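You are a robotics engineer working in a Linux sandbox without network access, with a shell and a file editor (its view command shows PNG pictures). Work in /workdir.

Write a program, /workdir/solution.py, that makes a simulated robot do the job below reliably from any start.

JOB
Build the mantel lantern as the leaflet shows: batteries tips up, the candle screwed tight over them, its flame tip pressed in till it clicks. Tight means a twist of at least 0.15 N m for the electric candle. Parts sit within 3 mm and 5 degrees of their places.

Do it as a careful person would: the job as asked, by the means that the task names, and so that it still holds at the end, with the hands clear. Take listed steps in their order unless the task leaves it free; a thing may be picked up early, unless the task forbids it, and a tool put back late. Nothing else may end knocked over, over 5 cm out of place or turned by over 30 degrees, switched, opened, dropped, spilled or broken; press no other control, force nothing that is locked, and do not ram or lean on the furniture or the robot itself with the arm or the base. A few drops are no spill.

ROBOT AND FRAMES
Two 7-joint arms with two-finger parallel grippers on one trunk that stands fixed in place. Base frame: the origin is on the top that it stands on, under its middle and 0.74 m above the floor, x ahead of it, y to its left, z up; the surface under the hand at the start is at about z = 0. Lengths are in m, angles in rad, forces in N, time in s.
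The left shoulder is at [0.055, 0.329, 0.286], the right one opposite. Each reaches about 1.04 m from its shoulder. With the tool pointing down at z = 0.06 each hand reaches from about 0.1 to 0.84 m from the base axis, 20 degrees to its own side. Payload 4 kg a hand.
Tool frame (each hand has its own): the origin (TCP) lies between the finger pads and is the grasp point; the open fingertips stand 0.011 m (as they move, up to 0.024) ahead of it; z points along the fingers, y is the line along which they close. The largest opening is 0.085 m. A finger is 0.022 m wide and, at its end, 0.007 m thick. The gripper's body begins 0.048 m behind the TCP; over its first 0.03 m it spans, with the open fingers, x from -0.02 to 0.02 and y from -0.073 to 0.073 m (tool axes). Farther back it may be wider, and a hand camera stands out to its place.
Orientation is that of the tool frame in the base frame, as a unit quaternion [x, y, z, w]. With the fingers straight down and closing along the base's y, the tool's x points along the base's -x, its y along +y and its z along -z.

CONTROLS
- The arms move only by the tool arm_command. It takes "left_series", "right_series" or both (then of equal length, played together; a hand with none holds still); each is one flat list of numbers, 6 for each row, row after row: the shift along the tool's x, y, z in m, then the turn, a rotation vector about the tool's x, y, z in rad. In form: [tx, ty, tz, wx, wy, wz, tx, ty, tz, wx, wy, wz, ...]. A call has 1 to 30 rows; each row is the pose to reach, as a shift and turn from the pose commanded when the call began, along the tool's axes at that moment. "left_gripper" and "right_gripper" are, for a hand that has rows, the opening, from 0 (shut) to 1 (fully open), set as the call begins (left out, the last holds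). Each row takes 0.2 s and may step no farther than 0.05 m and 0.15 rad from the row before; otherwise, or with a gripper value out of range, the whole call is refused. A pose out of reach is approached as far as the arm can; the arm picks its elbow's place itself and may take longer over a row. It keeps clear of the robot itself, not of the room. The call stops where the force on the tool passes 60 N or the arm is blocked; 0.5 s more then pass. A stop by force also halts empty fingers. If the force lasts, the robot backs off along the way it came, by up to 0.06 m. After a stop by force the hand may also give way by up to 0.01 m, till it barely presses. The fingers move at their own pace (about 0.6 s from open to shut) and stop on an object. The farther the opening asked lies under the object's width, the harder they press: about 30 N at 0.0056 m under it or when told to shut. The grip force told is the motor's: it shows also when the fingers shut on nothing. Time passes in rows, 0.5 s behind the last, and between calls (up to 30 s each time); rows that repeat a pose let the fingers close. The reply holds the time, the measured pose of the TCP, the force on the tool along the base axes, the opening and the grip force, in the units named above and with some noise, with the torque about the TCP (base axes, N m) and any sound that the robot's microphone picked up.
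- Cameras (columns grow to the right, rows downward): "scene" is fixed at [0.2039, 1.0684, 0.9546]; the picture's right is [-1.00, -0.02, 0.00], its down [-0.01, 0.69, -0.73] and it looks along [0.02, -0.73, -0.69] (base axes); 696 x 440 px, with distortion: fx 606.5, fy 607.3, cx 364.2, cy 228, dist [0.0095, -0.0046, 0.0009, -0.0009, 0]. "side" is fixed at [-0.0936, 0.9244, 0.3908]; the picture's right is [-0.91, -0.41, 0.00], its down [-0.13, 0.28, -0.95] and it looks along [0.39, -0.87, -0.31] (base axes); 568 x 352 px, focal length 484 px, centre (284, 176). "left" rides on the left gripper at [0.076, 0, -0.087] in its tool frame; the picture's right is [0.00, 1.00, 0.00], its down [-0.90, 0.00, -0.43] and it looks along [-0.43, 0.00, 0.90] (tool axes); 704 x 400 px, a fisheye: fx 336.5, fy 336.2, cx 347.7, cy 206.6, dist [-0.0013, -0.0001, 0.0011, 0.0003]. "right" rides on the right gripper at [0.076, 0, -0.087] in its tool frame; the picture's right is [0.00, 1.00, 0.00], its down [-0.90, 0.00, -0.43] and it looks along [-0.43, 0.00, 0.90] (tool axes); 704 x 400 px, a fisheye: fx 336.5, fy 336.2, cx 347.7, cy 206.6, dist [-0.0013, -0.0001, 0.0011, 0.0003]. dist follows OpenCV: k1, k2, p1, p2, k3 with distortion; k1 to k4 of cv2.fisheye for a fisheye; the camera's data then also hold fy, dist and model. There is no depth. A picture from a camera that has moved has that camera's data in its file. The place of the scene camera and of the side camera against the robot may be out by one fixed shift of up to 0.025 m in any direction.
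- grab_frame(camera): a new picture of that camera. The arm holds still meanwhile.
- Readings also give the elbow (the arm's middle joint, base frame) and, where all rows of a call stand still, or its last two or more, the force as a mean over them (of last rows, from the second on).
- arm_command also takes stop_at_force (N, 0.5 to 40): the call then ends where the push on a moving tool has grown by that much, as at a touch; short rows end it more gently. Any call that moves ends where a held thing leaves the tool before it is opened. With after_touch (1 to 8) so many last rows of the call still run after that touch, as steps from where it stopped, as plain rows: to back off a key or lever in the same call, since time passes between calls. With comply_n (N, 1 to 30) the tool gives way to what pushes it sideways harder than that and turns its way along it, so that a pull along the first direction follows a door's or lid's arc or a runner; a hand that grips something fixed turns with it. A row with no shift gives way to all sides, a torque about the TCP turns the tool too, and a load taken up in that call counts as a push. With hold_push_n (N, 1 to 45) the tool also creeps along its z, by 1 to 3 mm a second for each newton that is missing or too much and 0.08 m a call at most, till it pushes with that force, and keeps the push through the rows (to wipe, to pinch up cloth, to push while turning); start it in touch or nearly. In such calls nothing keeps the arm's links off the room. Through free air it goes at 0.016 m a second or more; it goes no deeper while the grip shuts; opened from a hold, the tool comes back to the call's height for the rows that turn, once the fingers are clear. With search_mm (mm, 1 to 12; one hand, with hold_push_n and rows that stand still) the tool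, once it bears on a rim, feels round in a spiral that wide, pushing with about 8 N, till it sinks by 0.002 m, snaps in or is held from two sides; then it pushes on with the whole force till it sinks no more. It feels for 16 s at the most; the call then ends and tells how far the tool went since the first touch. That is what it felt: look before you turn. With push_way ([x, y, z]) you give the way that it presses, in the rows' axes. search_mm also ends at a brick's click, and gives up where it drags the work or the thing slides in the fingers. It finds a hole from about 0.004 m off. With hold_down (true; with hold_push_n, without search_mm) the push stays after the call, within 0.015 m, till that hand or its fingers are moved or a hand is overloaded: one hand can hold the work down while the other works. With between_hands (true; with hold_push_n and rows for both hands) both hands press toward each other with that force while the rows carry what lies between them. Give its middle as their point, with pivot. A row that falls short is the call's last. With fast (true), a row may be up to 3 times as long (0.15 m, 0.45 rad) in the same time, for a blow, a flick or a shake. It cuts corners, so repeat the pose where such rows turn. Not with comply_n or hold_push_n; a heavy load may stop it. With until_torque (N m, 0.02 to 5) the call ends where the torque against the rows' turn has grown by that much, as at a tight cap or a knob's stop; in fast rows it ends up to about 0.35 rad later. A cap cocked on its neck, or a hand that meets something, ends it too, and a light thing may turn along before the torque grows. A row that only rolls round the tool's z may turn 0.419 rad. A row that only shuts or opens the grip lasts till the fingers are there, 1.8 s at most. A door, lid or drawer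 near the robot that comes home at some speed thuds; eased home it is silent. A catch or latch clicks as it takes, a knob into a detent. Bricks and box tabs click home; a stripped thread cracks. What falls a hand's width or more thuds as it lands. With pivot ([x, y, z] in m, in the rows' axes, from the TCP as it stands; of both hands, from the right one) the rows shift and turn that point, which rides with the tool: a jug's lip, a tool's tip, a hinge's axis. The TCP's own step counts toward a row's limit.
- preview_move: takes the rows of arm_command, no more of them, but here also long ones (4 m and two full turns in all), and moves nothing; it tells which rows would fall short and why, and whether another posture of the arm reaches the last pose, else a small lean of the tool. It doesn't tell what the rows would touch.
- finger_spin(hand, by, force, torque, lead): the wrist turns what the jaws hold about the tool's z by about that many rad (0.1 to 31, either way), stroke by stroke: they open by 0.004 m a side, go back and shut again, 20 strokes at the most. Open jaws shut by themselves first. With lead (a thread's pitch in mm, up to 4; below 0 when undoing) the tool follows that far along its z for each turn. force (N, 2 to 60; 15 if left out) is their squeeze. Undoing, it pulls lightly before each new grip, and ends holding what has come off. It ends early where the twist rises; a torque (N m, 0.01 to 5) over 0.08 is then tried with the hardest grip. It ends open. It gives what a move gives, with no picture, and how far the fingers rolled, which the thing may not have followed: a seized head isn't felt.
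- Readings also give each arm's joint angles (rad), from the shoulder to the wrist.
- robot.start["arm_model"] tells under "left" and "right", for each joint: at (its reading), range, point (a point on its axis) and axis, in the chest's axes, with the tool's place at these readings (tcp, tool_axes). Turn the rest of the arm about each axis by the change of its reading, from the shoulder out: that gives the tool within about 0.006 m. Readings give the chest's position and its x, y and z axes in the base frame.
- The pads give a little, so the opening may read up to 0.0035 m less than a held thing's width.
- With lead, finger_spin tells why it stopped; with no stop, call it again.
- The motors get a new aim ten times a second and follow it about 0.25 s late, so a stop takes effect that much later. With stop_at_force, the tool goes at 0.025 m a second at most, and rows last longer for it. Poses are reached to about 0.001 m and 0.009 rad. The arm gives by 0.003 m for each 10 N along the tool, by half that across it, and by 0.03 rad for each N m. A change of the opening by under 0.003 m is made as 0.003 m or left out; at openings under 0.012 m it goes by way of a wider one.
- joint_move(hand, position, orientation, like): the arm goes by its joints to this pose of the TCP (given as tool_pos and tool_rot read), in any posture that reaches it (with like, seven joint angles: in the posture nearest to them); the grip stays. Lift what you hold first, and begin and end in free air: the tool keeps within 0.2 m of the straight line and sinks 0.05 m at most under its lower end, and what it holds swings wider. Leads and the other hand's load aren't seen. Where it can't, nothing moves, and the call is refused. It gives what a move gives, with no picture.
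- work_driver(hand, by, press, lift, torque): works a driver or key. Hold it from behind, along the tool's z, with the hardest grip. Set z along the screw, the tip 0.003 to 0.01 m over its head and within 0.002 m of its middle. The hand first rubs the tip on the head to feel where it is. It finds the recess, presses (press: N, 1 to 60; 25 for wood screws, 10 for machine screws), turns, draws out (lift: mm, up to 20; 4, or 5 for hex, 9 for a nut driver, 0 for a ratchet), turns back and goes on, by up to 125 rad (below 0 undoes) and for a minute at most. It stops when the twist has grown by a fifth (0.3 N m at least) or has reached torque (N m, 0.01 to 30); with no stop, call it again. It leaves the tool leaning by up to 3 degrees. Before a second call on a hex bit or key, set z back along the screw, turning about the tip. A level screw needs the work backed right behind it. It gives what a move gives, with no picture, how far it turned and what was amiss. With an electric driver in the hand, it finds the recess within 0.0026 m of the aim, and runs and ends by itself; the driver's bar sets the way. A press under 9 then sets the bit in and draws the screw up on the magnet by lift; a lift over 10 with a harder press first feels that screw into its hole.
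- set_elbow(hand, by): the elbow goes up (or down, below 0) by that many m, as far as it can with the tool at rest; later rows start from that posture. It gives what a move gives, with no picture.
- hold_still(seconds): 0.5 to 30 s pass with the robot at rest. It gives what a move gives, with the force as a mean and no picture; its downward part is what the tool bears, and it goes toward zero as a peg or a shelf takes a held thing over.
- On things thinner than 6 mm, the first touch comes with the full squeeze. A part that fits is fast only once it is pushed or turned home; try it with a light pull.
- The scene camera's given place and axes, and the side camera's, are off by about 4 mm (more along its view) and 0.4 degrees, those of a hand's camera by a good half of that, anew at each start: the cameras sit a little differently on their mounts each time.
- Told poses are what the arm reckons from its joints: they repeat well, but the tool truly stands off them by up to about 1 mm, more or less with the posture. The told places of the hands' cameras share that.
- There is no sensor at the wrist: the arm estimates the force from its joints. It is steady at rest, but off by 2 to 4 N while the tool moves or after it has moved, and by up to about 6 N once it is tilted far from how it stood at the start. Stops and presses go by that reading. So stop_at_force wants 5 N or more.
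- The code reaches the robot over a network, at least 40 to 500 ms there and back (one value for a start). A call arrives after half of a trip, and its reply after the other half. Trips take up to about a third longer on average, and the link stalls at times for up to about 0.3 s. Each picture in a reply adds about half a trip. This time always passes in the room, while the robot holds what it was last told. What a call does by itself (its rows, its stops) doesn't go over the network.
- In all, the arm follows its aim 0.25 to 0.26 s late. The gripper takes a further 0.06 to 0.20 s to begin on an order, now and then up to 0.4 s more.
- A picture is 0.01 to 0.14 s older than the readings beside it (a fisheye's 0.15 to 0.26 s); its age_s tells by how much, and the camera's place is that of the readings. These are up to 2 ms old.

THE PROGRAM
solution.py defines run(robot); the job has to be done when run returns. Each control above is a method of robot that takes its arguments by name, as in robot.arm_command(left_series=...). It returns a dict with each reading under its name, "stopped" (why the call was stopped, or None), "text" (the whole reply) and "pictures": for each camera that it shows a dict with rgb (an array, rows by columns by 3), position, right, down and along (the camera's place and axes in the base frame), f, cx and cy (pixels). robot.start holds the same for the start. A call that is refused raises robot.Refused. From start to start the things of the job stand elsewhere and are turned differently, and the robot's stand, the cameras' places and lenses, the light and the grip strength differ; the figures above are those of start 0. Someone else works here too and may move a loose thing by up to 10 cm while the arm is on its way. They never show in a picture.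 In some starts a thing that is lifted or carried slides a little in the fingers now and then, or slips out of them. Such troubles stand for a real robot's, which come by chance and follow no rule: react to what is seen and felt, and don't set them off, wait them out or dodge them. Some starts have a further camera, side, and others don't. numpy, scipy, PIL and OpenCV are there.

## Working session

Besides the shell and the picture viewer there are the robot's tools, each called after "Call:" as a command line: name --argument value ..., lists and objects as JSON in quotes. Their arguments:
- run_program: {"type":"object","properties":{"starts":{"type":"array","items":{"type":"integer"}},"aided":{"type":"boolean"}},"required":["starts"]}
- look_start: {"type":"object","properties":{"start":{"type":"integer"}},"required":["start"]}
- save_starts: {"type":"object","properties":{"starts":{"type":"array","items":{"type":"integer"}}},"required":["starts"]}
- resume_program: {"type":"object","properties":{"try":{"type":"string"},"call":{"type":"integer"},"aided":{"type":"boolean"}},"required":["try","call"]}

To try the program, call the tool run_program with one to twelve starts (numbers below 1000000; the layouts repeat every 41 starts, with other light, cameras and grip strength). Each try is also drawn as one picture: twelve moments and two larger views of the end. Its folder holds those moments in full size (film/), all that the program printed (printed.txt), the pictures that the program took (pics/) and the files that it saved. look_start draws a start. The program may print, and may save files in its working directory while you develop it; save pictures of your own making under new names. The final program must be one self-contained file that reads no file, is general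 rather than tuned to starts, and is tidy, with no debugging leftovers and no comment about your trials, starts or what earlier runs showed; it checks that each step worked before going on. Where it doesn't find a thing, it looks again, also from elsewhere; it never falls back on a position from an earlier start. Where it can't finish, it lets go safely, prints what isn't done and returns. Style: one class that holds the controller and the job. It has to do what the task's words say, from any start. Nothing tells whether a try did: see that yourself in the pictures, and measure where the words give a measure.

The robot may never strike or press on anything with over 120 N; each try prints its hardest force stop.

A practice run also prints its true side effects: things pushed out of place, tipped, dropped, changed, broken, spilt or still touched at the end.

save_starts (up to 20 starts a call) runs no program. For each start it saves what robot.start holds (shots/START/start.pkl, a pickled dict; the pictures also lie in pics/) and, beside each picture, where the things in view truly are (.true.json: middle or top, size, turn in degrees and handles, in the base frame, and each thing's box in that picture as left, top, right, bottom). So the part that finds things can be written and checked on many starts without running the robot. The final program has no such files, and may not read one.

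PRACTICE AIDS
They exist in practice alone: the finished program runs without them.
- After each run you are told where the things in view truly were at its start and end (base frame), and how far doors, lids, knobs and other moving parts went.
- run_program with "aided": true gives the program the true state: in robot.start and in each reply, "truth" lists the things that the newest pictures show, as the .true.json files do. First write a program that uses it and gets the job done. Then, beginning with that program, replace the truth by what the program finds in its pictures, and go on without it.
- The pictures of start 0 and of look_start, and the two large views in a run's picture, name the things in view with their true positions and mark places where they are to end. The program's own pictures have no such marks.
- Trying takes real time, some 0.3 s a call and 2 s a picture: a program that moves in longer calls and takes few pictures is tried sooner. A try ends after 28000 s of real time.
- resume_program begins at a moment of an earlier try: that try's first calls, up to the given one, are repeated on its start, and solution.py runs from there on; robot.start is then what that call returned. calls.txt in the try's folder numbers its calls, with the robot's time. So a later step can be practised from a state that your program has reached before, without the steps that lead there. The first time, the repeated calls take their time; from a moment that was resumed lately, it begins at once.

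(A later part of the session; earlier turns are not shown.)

View /workdir/v/a.png

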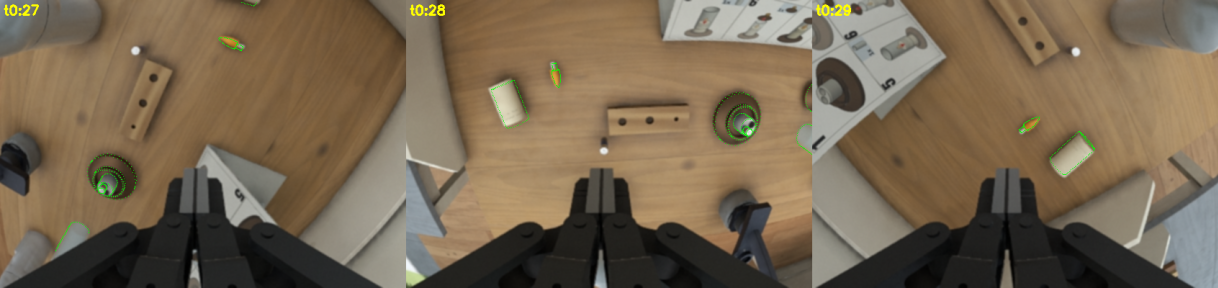

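```bash
cd /workdir && wc -l src/*.py && cat src/00_head.py src/10_motion.py
```

```text
  125 src/00_head.py
  302 src/10_motion.py
  252 src/20_pictures.py
  205 src/30_fitting.py
  236 src/40_planning.py
  194 src/50_looking.py
  184 src/60_handling.py
  104 src/70_job.py
 1602 total
"""Builds the mantel lantern: two batteries, candle, flame tip, chimney and roof onto the foot.

Every part is a body of revolution.  Its pose is (base, axis): the middle of its lower end and the
way from there to its upper end.  Lengths are in m, angles in rad, all in the robot's base frame.
"""
import contextlib
import itertools
import math

import cv2
import numpy as np
from scipy.spatial import cKDTree
from scipy.spatial.transform import Rotation

HANDS = ("left", "right")
UP = np.array([0.0, 0.0, 1.0])
FULL_OPEN = 0.085
PLAY = 0.012                                       # how much wider than a part the fingers go round it
CAMERA_AT = np.array([0.076, 0.0, -0.087])         # in the tool frame
CAMERA_AXES = Rotation.from_euler("YZ", [-0.446, math.pi / 2]).as_matrix()
STEPS = ["battery 1", "battery 2", "candle", "flame", "chimney", "roof"]
TABLE_MIDDLE, TABLE_SPAN = (0.42, 0.0), 0.62       # the square that the arms can reach

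# Each part's section (radius, height along its axis), and the corners of it that show as edges.
SECTION = {kind: (np.array(corners) / 1000, edges) for kind, (corners, edges) in {
    "foot": ([(0, 0), (56, 0), (56, 9.5), (35.8, 18), (35.8, 28), (33.3, 28), (30.4, 25), (30.4, 18), (18, 18),
              (18, 46), (17.05, 48.6), (0, 48.6)], (1, 2, 3, 4, 5, 8, 10)),
    "battery": ([(0, 0), (6.8, 0), (6.8, 33.2), (6.8, 47), (0, 47)], (1, 2, 3)),
    "candle": ([(0, 50), (18.5, 50), (18.5, 0), (22.9, 0), (22.8, 75.5), (4.1, 74.3), (4, 65), (0, 65)], (2, 3, 4, 5)),
    "flame": ([(0, 0), (3.8, 0), (3.8, 12), (6.8, 12), (7.2, 20), (6.5, 28), (4, 37), (0.5, 45), (0, 45)], (1, 3)),
    "chimney": ([(26, 0), (29.3, 0), (29.3, 135), (26, 135)], (1, 2, 3)),
    "roof": ([(0, 0), (25, 0), (25, 8), (36, 8), (36, 10.7), (5, 30), (5, 33), (10.8, 33), (10.8, 47.3),
              (0, 47.3)], (4, 7, 8)),
}.items()}
LENGTH = {"foot": 0.05, "battery": 0.05, "candle": 0.076, "flame": 0.045, "chimney": 0.135, "roof": 0.05}
# Cylinders (radius, from, to along the axis) that stand for each part as an obstacle.
SOLID = {
    "foot": [(0.056, 0, 0.012), (0.047, 0, 0.017), (0.036, 0, 0.028), (0.018, 0, 0.05)],
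    "battery": [(0.007, 0, 0.05)],
    "candle": [(0.023, 0, 0.076)],
    "flame": [(0.004, 0, 0.045), (0.007, 0.012, 0.034)],
    "chimney": [(0.0295, 0, 0.135)],
    "roof": [(0.025, 0, 0.025), (0.036, 0.008, 0.018), (0.011, 0, 0.05)],
}
# How each part is gripped: its width, the pinch's height on it, the fingertips' reach past the pinch, the best lean.
GRIP = {"battery": (0.014, 0.041, 0.006, 0.0), "candle": (0.046, 0.052, 0.012, 0.9), "flame": (0.0143, 0.023, 0.006, 1.45),
        "chimney": (0.0586, 0.117, 0.012, 0.0), "roof": (0.022, 0.042, 0.011, 0.0)}
# Heights of each part's lower end: above all that it goes over, where its fit begins, and in its seat.
SEAT = {"battery": (0.075, 0.0495, 0.02), "candle": (0.078, 0.0495, 0.024), "flame": (0.104, 0.096, 0.0845),
        "chimney": (0.142, 0.028, 0.02), "roof": (0.165, 0.155, 0.147)}
BELOW = {"battery": "foot", "candle": "foot", "flame": "candle", "chimney": "foot", "roof": "chimney"}
TIGHT, SCREWED_DOWN = 0.27, 0.02                   # the candle's twist in N m, and its height then
BORE_OFFSET, BORE_RADIUS, BORE_TOP = 0.0086, 0.0073, 0.0488
# Colours, told against the table's wood; "free" is space through which some view sees that wood.
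FREE, WOOD, DARK, HOLE, PALE, CREAM, BLUE, ORANGE, BRASS, DULL = range(10)
# What each part looks like: a colour with the rings (radius, height) that have it.
LOOKS = {
    "foot": [(DARK, [(0.048, 0.012)]), (DULL, [(0.016, 0.047)]), (WOOD, [(0.07, 0)]), (DARK, [(0.033, 0.026)])],
    "battery": [(BLUE, [(0, 0.008), (0, 0.022)]), (PALE, [(0, 0.045)]), (FREE, [(0.018, 0.012), (0.018, 0.04)])],
    "candle": [(CREAM, [(0.021, 0.005), (0.021, 0.038), (0.021, 0.071)]), (FREE, [(0.04, 0.01), (0.04, 0.066)]),
               (FREE, [(0.021, -0.009), (0.021, 0.085)])],
    "flame": [(ORANGE, [(0, 0.018), (0, 0.026), (0, 0.033)]), (PALE, [(0, 0.005)]), (FREE, [(0.015, 0.022)])],
    "chimney": [(DULL, [(0.024, 0.015)]), (DULL, [(0.024, 0.07)]), (DULL, [(0.026, 0.13)]),
                (FREE, [(0.042, 0.01), (0.042, 0.07), (0.042, 0.13)]), (FREE, [(0.025, 0.15)])],
    "roof": [(DARK, [(0.028, 0.015)]), (BRASS, [(0.005, 0.045)]), (WOOD, [(0.05, 0)])],
}


class Setback(Exception):
    """A step did not go as planned and has to be tried anew."""


def unit(v):
    v = np.asarray(v, float)
    return v / (np.linalg.norm(v, axis=-1, keepdims=True) + 1e-12)


def level(angle):
    """The level direction at this angle from the base's x."""
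    return np.stack([np.cos(angle), np.sin(angle), 0 * np.asarray(angle)], -1)


def turned(vector):
    return Rotation.from_rotvec(vector).as_matrix()


def ramp(value, none, full):
    return np.clip((value - none) / (full - none), 0, 1)


def kind_of(name):
    return name.split()[0]


def middle_of(name, pose):
    return pose[0] + pose[1] * LENGTH[kind_of(name)] / 2


def end_for_end(name, pose):
    return pose[0] + pose[1] * LENGTH[kind_of(name)], -pose[1]


def width_of(load):
    """How wide a held part is between the fingers; it may be pinched end to end."""
    kind = kind_of(load[0])
    return LENGTH[kind] if abs(load[2][1]) > 0.7 else GRIP[kind][0]


def other_than(hand):
    return HANDS[hand == "left"]


def across(axis):
    """Two directions square to the axis and to each other."""
    first = unit(np.cross(axis, UP) if abs(axis[2]) < 0.9 else np.cross([0, 1.0, 0], axis))
    return first, np.cross(axis, first)


def hand_axes(axis, side, lean):
    """Tool axes that point down a part's axis, with the camera to one side, leaning away from it."""
    sin, cos = np.sin(lean)[..., None], np.cos(lean)[..., None]
    x, z = cos * side + sin * axis, sin * side - cos * axis
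    return np.stack([x, np.cross(z, x), z], -1)


class LanternBuilder:
    def __init__(self, robot):
        self.robot = robot
        self.state = dict(robot.start)
        self.random = np.random.default_rng(0)
        self.arms = {hand: self.read_arm(hand) for hand in HANDS}
        self.mount = {hand: np.zeros(6) for hand in HANDS}   # how each hand camera sits off its told place
        self.calibrated = set()
        self.rays, self.wood = {}, {}
        self.parts = {}                                      # name -> (base, axis) of what is not in a hand
        self.seated = []                                     # the parts that are built in
        self.missing = {}                                    # name -> where to look for it first
        self.bore_angle, self.bores_known = 0.0, False
        self.block, self.block_shifted = None, False         # the parts block's place and angle
        self.restless = 0.0                                  # how far plans vary after a setback
        self.held = {hand: None for hand in HANDS}           # (name, base, axis) in the tool frame
        self.room = {"unseen": self.convex([UP, -level(0.0)], [0.27, -0.12]),      # guesses till the first look
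                     "ahead": self.convex([-level(0.0)], [-0.7]),
                     "left": self.convex([[0, -1, 0]], [-0.48]), "right": self.convex([[0, 1, 0]], [-0.48])}

    # ------------------------------------------------------------------ controls

    def note(self, *words):
        np.set_printoptions(suppress=True, linewidth=200)
        print(f"[{self.state['time']:.0f}]", *(np.round(np.hstack(w), 4) if isinstance(w, (tuple, np.ndarray)) else round(float(w), 4) if isinstance(w, (float, np.floating)) else w for w in words), file=open("log.txt", "a"))

    def dump(self, view):
        import pickle
        self.views = getattr(self, "views", 0) + 1
        keep = {k: getattr(self, k) for k in ("mount", "calibrated", "parts", "held", "seated", "room", "bore_angle", "bores_known", "missing", "wood")}
        keep["state"] = {k: v for k, v in self.state.items() if k != "pictures"}
        keep["hand"] = view["hand"]
        pickle.dump(keep, open(f"view_{self.views:03d}.pkl", "wb"))
        self.note("view", self.views, view["hand"])

    def send(self, control, **arguments):
        reply = getattr(self.robot, control)(**arguments)
        self.state.update(reply)
        if reply.get("heard") or reply.get("stopped") and "force on the tool changed" not in reply["stopped"]:
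            self.note("!!", control, reply.get("heard"), reply.get("stopped"))
        return reply

    def pose(self, hand):
        return (np.array(self.state[hand + "_tool_pos"]),
                Rotation.from_quat(self.state[hand + "_tool_rot"]).as_matrix())

    def joints(self, hand):
        return np.array(self.state[hand + "_joint angles"])

    def opening(self, hand):
        return self.state[hand + "_grip_width"]

    def move(self, hand, place=None, axes=None, opening=None, step=0.03, rest=0, **options):
        """One straight move of the tool; gives the reply."""
        here, now = self.pose(hand)
        shift = np.zeros(3) if place is None else now.T @ (place - here)
        turn = np.zeros(3) if axes is None else Rotation.from_matrix(now.T @ axes).as_rotvec()
        count = math.ceil(max(np.linalg.norm(shift) / step, np.linalg.norm(turn) / 0.14, 1))
        count = min(count, 30 - rest)
        shares = np.minimum(np.arange(1, count + rest + 1) / count, 1)
        options[hand + "_series"] = np.outer(shares, np.r_[shift, turn]).ravel().tolist()
        if opening is not None:
            options[hand + "_gripper"] = float(np.clip(opening / FULL_OPEN, 0, 1))
        reply = self.send("arm_command", **options)
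        self.check_hold(hand)
        return reply

    def reach(self, hand, place, axes=None, within=0.002, **options):
        """A straight move through free air, corrected till the tool is there."""
        for _ in range(4):
            reply = self.move(hand, place, axes, **options)
            miss = np.linalg.norm(self.pose(hand)[0] - place)
            if reply["stopped"] or miss > 0.012:
                raise Setback(f"the {hand} hand did not get to its pose")
            if miss < within:
                break

    def check_hold(self, hand):
        if self.held[hand] and self.opening(hand) < width_of(self.held[hand]) - 0.007:
            name, self.held[hand] = self.held[hand][0], None
            self.missing[name] = self.pose(hand)[0]
            raise Setback(f"the {name} slipped out of the fingers")

    # ------------------------------------------------------------------ kinematics

    def read_arm(self, hand):
        """The arm's joint axes in the base frame, and a stock of postures to start searches from."""
        model = self.state["arm_model"][hand]
        chest, origin = np.array(self.state["chest axes"]).T, np.array(self.state["chest position"])
        arm = {"at": np.array(model["at"]), "range": np.array(model["range"]).T,
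               "point": np.array(model["point"]) @ chest.T + origin, "axis": unit(np.array(model["axis"]) @ chest.T),
               "tcp": chest @ model["tcp"] + origin,
               "axes": Rotation.from_matrix(chest @ np.array(model["tool_axes"]).T).as_matrix()}
        stock = self.random.uniform([-2.4, -0.4, -1.0, 0.1, -2.9, -2, -3], [2.4, 1.8, 1.0, 2.5, 2.9, 2, 3], (200000, 7))
        place, axes = self.forward(arm, stock)[:2]
        useful = (axes[:, 2, 2] < 0.3) & (place[:, 2] > -0.05) & (place[:, 2] < 0.55) & (place[:, 0] > -0.15)
        arm["stock"], arm["index"] = stock[useful], cKDTree(self.pose_key(place[useful], axes[useful]))
        return arm

    @staticmethod
    def pose_key(place, axes):
        return np.hstack([place - 0.31 * axes[:, :, 2], 0.25 * axes[:, :, 2], 0.12 * axes[:, :, 0]])

    @staticmethod
    def forward(arm, postures):
        """Tool place, tool axes, joint points and joint axes for rows of joint angles."""
        turn, shift = np.tile(np.eye(3), (len(postures), 1, 1)), np.zeros((len(postures), 3))
        points, axes = [], []
        for point, axis, angle in zip(arm["point"], arm["axis"], (postures - arm["at"]).T[:, :, None, None]):
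            points.append(turn @ point + shift)
            axes.append(turn @ axis)
            cross = np.cross(np.eye(3), axis)
            turn = turn @ (np.eye(3) + np.sin(angle) * cross + (1 - np.cos(angle)) * (cross @ cross))
            shift = points[-1] - turn @ point
        return turn @ arm["tcp"] + shift, turn @ arm["axes"], np.stack(points, 1), np.stack(axes, 1)

    def inverse(self, hand, place, axes, postures, rounds=24, relax=True):
        """Postures near the given ones that reach the poses, and whether they do."""
        arm = self.arms[hand]
        low, high = arm["range"]
        postures = np.array(postures, float)
        for left in range(rounds, -1, -1):
            tcp, now, points, ways = self.forward(arm, postures)
            error = np.hstack([place - tcp, 0.3 * Rotation.from_matrix(axes @ now.transpose(0, 2, 1)).as_rotvec()])
            if not left:
                return postures, np.linalg.norm(error, axis=1) < 0.002
            wish = np.zeros_like(postures)
            if relax and left > 5:
                wish = -0.5 * ((2 * postures - low - high) / (high - low)) ** 7
                wish[:, 2] -= 0.25 * postures[:, 2]
            gain = np.concatenate([np.cross(ways, tcp[:, None] - points), 0.3 * ways], 2)
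            jacobian = gain.transpose(0, 2, 1)
            need = error[..., None] - jacobian @ wish[..., None]
            change = wish + (gain @ np.linalg.solve(jacobian @ gain + 3e-4 * np.eye(6), need))[..., 0]
            change /= np.maximum(1, np.abs(change).max(1, keepdims=True) / 0.5)
            postures = np.clip(postures + change, low + 0.06, high - 0.06)

    def strain(self, hand, postures):
        """A cost for joints near their ends, a straight wrist and an elbow swung far out."""
        low, high = self.arms[hand]["range"]
        margin = np.minimum(postures - low, high - postures)
        return (12 * (np.maximum(0, 0.45 - margin) ** 2).sum(1) + 8 * np.maximum(0, 0.35 - np.abs(postures[:, 5])) ** 2
                + 0.15 * postures[:, 2] ** 2 + 0.02 * postures[:, 4] ** 2)

    # ------------------------------------------------------------------ clearance

    @staticmethod
    def convex(normals, offsets):
        return np.array(normals, float), np.array(offsets, float)

    @staticmethod
    def finger_reach(opening):
        """How far the fingertips stand ahead of the TCP."""
        return 0.024 - 0.057 * (1 - math.sqrt(1 - ((opening / 2 - 0.006) / 0.057) ** 2))

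    def hand_balls(self, opening, load=None):
        """Balls (x, y, z, radius) in the tool frame that stand for the hand and for what it holds."""
        tip, half = self.finger_reach(opening), opening / 2
        finger = [(x, half + 0.0035, tip - 0.003, 0.004) for x in (-0.0075, 0, 0.0075)]
        finger += [(x, half + 0.004, tip - 0.012, 0.005) for x in (-0.0065, 0.0065)]
        finger += [(x, half + 0.0065, tip - 0.023, 0.0075) for x in (-0.005, 0.005)]
        finger += [(0, half + 0.011, tip - 0.036, 0.013), (0, half + 0.014, tip - 0.053, 0.019),
                   (0, 0.03 + 0.27 * opening, -0.062, 0.023), (0, 0.04, -0.09, 0.025), (0.052, 0.024, -0.172, 0.032)]
        balls = finger + [(x, -y, z, r) for x, y, z, r in finger]
        balls += [(0, 0, -0.085, 0.04), (0, 0, -0.12, 0.043), (0.078, 0, -0.097, 0.028), (0.05, 0, -0.125, 0.025)]
        balls += [(0, 0, z, 0.05) for z in (-0.16, -0.2, -0.24, -0.275, -0.31)]
        if load:
            name, base, axis = load
            for radius, low, high in SOLID[kind_of(name)]:
                inset = min(radius * 0.6, (high - low) / 2)
                balls += [(*(base + axis * s), radius) for s in np.linspace(low + inset, high - inset, 3)]
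        return np.array(balls)

    @staticmethod
    def link_balls(points):
        """Balls along the upper arm and the forearm."""
        centres = [points[:, a] + share * (points[:, b] - points[:, a])
                   for a, b, shares in ((1, 3, (0.5, 0.62, 0.74, 0.86, 1)), (3, 5, (0.2, 0.4, 0.6, 0.8))) for share in shares]
        return np.stack(centres, 1), np.array([0.055] * 4 + [0.078] + [0.055] * 4)

    def body_balls(self, hand, postures, opening, load=None):
        place, axes, points, _ = self.forward(self.arms[hand], postures)
        balls = self.hand_balls(opening, load)
        centres, radii = self.link_balls(points)
        return (np.concatenate([place[:, None] + balls[:, :3] @ axes.transpose(0, 2, 1), centres], 1),
                np.r_[balls[:, 3], radii])

    @staticmethod
    def cylinder_distance(points, base, axis, radius, low, high):
        along = (points - base) @ axis
        out = np.sqrt(np.maximum(((points - base) ** 2).sum(-1) - along ** 2, 0)) - radius
        over = np.maximum(low - along, along - high)
        return np.hypot(np.maximum(out, 0), np.maximum(over, 0)) + np.minimum(np.maximum(out, over), 0)

    def robot_cylinders(self):
        """The two arms' stands and the post between them."""
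        return ([(self.arms[hand]["point"][1] * [1, 1, 0], UP, 0.057, 0, 0.33) for hand in HANDS]
                + [(np.array([0, y, 0.106]), level(0.0), 0.014, -0.115, 0.071) for y in (-0.017, 0, 0.017)]
                + [(np.zeros(3), UP, 0.049, 0, 0.09), (0.1 * UP, unit([-0.25, 0, 1]), 0.03, 0, 0.9)])

    def gaps(self, centres, radii, ignore=()):
        """Each ball's distance from the room, the parts and the robot's fixed members (not from the top)."""
        gap = np.full(centres.shape[:-1], 1.0)
        for name, (normals, offsets) in self.room.items():
            if name not in ignore:
                gap = np.minimum(gap, (centres @ normals.T - offsets).max(-1))
        for name, (base, axis) in self.parts.items():
            for solid in SOLID[kind_of(name)] if name not in ignore else ():
                gap = np.minimum(gap, self.cylinder_distance(centres, base, axis, *solid))
        for cylinder in self.robot_cylinders():
            gap = np.minimum(gap, self.cylinder_distance(centres, *cylinder) - 0.004)
        return gap - radii

    @staticmethod
    def ball_gaps(centres, radii, others, sizes):
        others, sizes = others[sizes > 0.012], sizes[sizes > 0.012]
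        square = (centres ** 2).sum(-1, keepdims=True) - 2 * centres @ others.T + (others ** 2).sum(-1)
        return (np.sqrt(np.maximum(square, 0)) - sizes).min(-1) - radii

    def clearance(self, hand, postures, opening, load=None, ignore=(), alone=False):
        """The least gap of each posture; bulky members need more room than the fingers."""
        centres, radii = self.body_balls(hand, postures, opening, load)
        height = centres[..., 2] - radii
        gap = np.minimum(self.gaps(centres, radii, ignore), np.where(radii < 0.008, 8 * (height + 0.002), height))
        if not alone:
            other = other_than(hand)
            far, sizes = self.body_balls(other, self.joints(other)[None], self.opening(other), self.held[other])
            gap = np.minimum(gap, self.ball_gaps(centres, radii, far[0], sizes) - 0.015)
        return (gap - np.where(radii > 0.045, 0.012, 0)).min(1)

    # ------------------------------------------------------------------ paths

    def postures_for(self, hand, place, axes, seeds=6):
        """Several postures for each pose: their pose numbers and the postures."""
        arm = self.arms[hand]
        near = arm["index"].query(self.pose_key(place, axes), seeds)[1]
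        number = np.repeat(np.arange(len(place)), seeds)
        postures, good = self.inverse(hand, place[number], axes[number], arm["stock"][near.ravel()])
        good &= np.abs(postures[:, 2]) < 1.7
        return number[good], postures[good]

    @staticmethod
    def sampled(corners, spacing=0.05):
        """Postures along a path that is straight in the joints between its corners."""
        pieces = [np.linspace(a, b, 2 + int(np.abs((b - a) * [1, 1, 0.7, 0.8, 0.5, 0.5, 0.25]).max() / spacing))
                  for a, b in zip(corners, corners[1:])]
        return np.vstack(pieces)

    def find_path(self, hand, start, goal, opening, load=None):
        """Corners of a short and low path clear of everything, or None."""
        arm, ends = self.arms[hand], np.array([start, goal])
        place, axes = self.forward(arm, ends)[:2]
        raised = [self.inverse(hand, place + rise * UP, axes, ends, 10, False)[0] for rise in (0.05, 0.1, 0.17, 0.25)]
        paths = [[start, goal]]
        for first, last in raised:
            paths += [[start, first, goal], [start, last, goal], [start, first, last, goal]]
        low, high = arm["range"]
        for _ in range(120):
            first, last = raised[self.random.integers(4)] if self.random.random() < 0.6 else ends
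            via = first + (last - first) * np.clip(self.random.normal(0.5, 0.45, 7), -0.1, 1.1)
            via += self.random.normal(0, 0.25, 7) * self.random.random()
            paths.append([start, first, np.clip(via, low + 0.1, high - 0.1), last, goal])
        at_ends = self.clearance(hand, ends, opening, load) - 0.003
        ranked = []
        for path in paths:
            postures = self.sampled(path)
            tcp = self.forward(arm, postures)[0]
            length = np.linalg.norm(np.diff(tcp, axis=0), axis=1).sum() + 0.05 * np.abs(np.diff(postures, axis=0)).sum()
            ranked.append((length + 0.02 * len(path) + (3 if load else 0.5) * tcp[:, 2].max(), len(ranked), path, postures, tcp))
        for margin, (_, _, path, postures, tcp) in itertools.product((0.022, 0.008), sorted(ranked)):
            need = (at_ends + 12 * margin * np.linalg.norm(tcp[:, None] - place, axis=2)).min(1).clip(None, margin)
            if all((self.clearance(hand, postures[k::4], opening, load) >= need[k::4]).all() for k in (2, 0, 1, 3)
                   if len(postures) > k):
                return path
        return None

    def travel(self, hand, goal):
        """Takes the arm to a posture by a clear path; tells whether there was one."""
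        path = self.find_path(hand, self.joints(hand), goal, self.opening(hand), self.held[hand]) or []
        for start, end in zip(path, path[1:]):
            if np.abs(end - start).max() > 0.01:
                self.hop(hand, start, end)
        return bool(path)

    def hop(self, hand, start, end, splits=3):
        """One piece of a path; it is halved where it bends much or is refused."""
        place, axes = self.forward(self.arms[hand], np.linspace(start, end, 9))[:2]
        bend = np.linalg.norm(place - np.linspace(place[0], place[-1], 9), axis=1).max()
        if not splits or (bend < 0.12 and place[:, 2].min() > place[[0, -1], 2].min() - 0.03):
            try:
                reply = self.send("joint_move", hand=hand, position=place[-1].tolist(), like=end.tolist(),
                                  orientation=Rotation.from_matrix(axes[-1]).as_quat().tolist())
                self.check_hold(hand)
                if reply["stopped"]:
                    raise Setback(f"the {hand} arm was stopped on its way")
                return
            except self.robot.Refused as refusal:
                self.note("refused", hand, splits, start, end, place[0], place[-1], str(refusal))
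                if not splits:
                    return self.reach(hand, place[-1], axes[-1], within=0.01)
        self.hop(hand, start, (start + end) / 2, splits - 1)
        self.hop(hand, (start + end) / 2, end, splits - 1)
```

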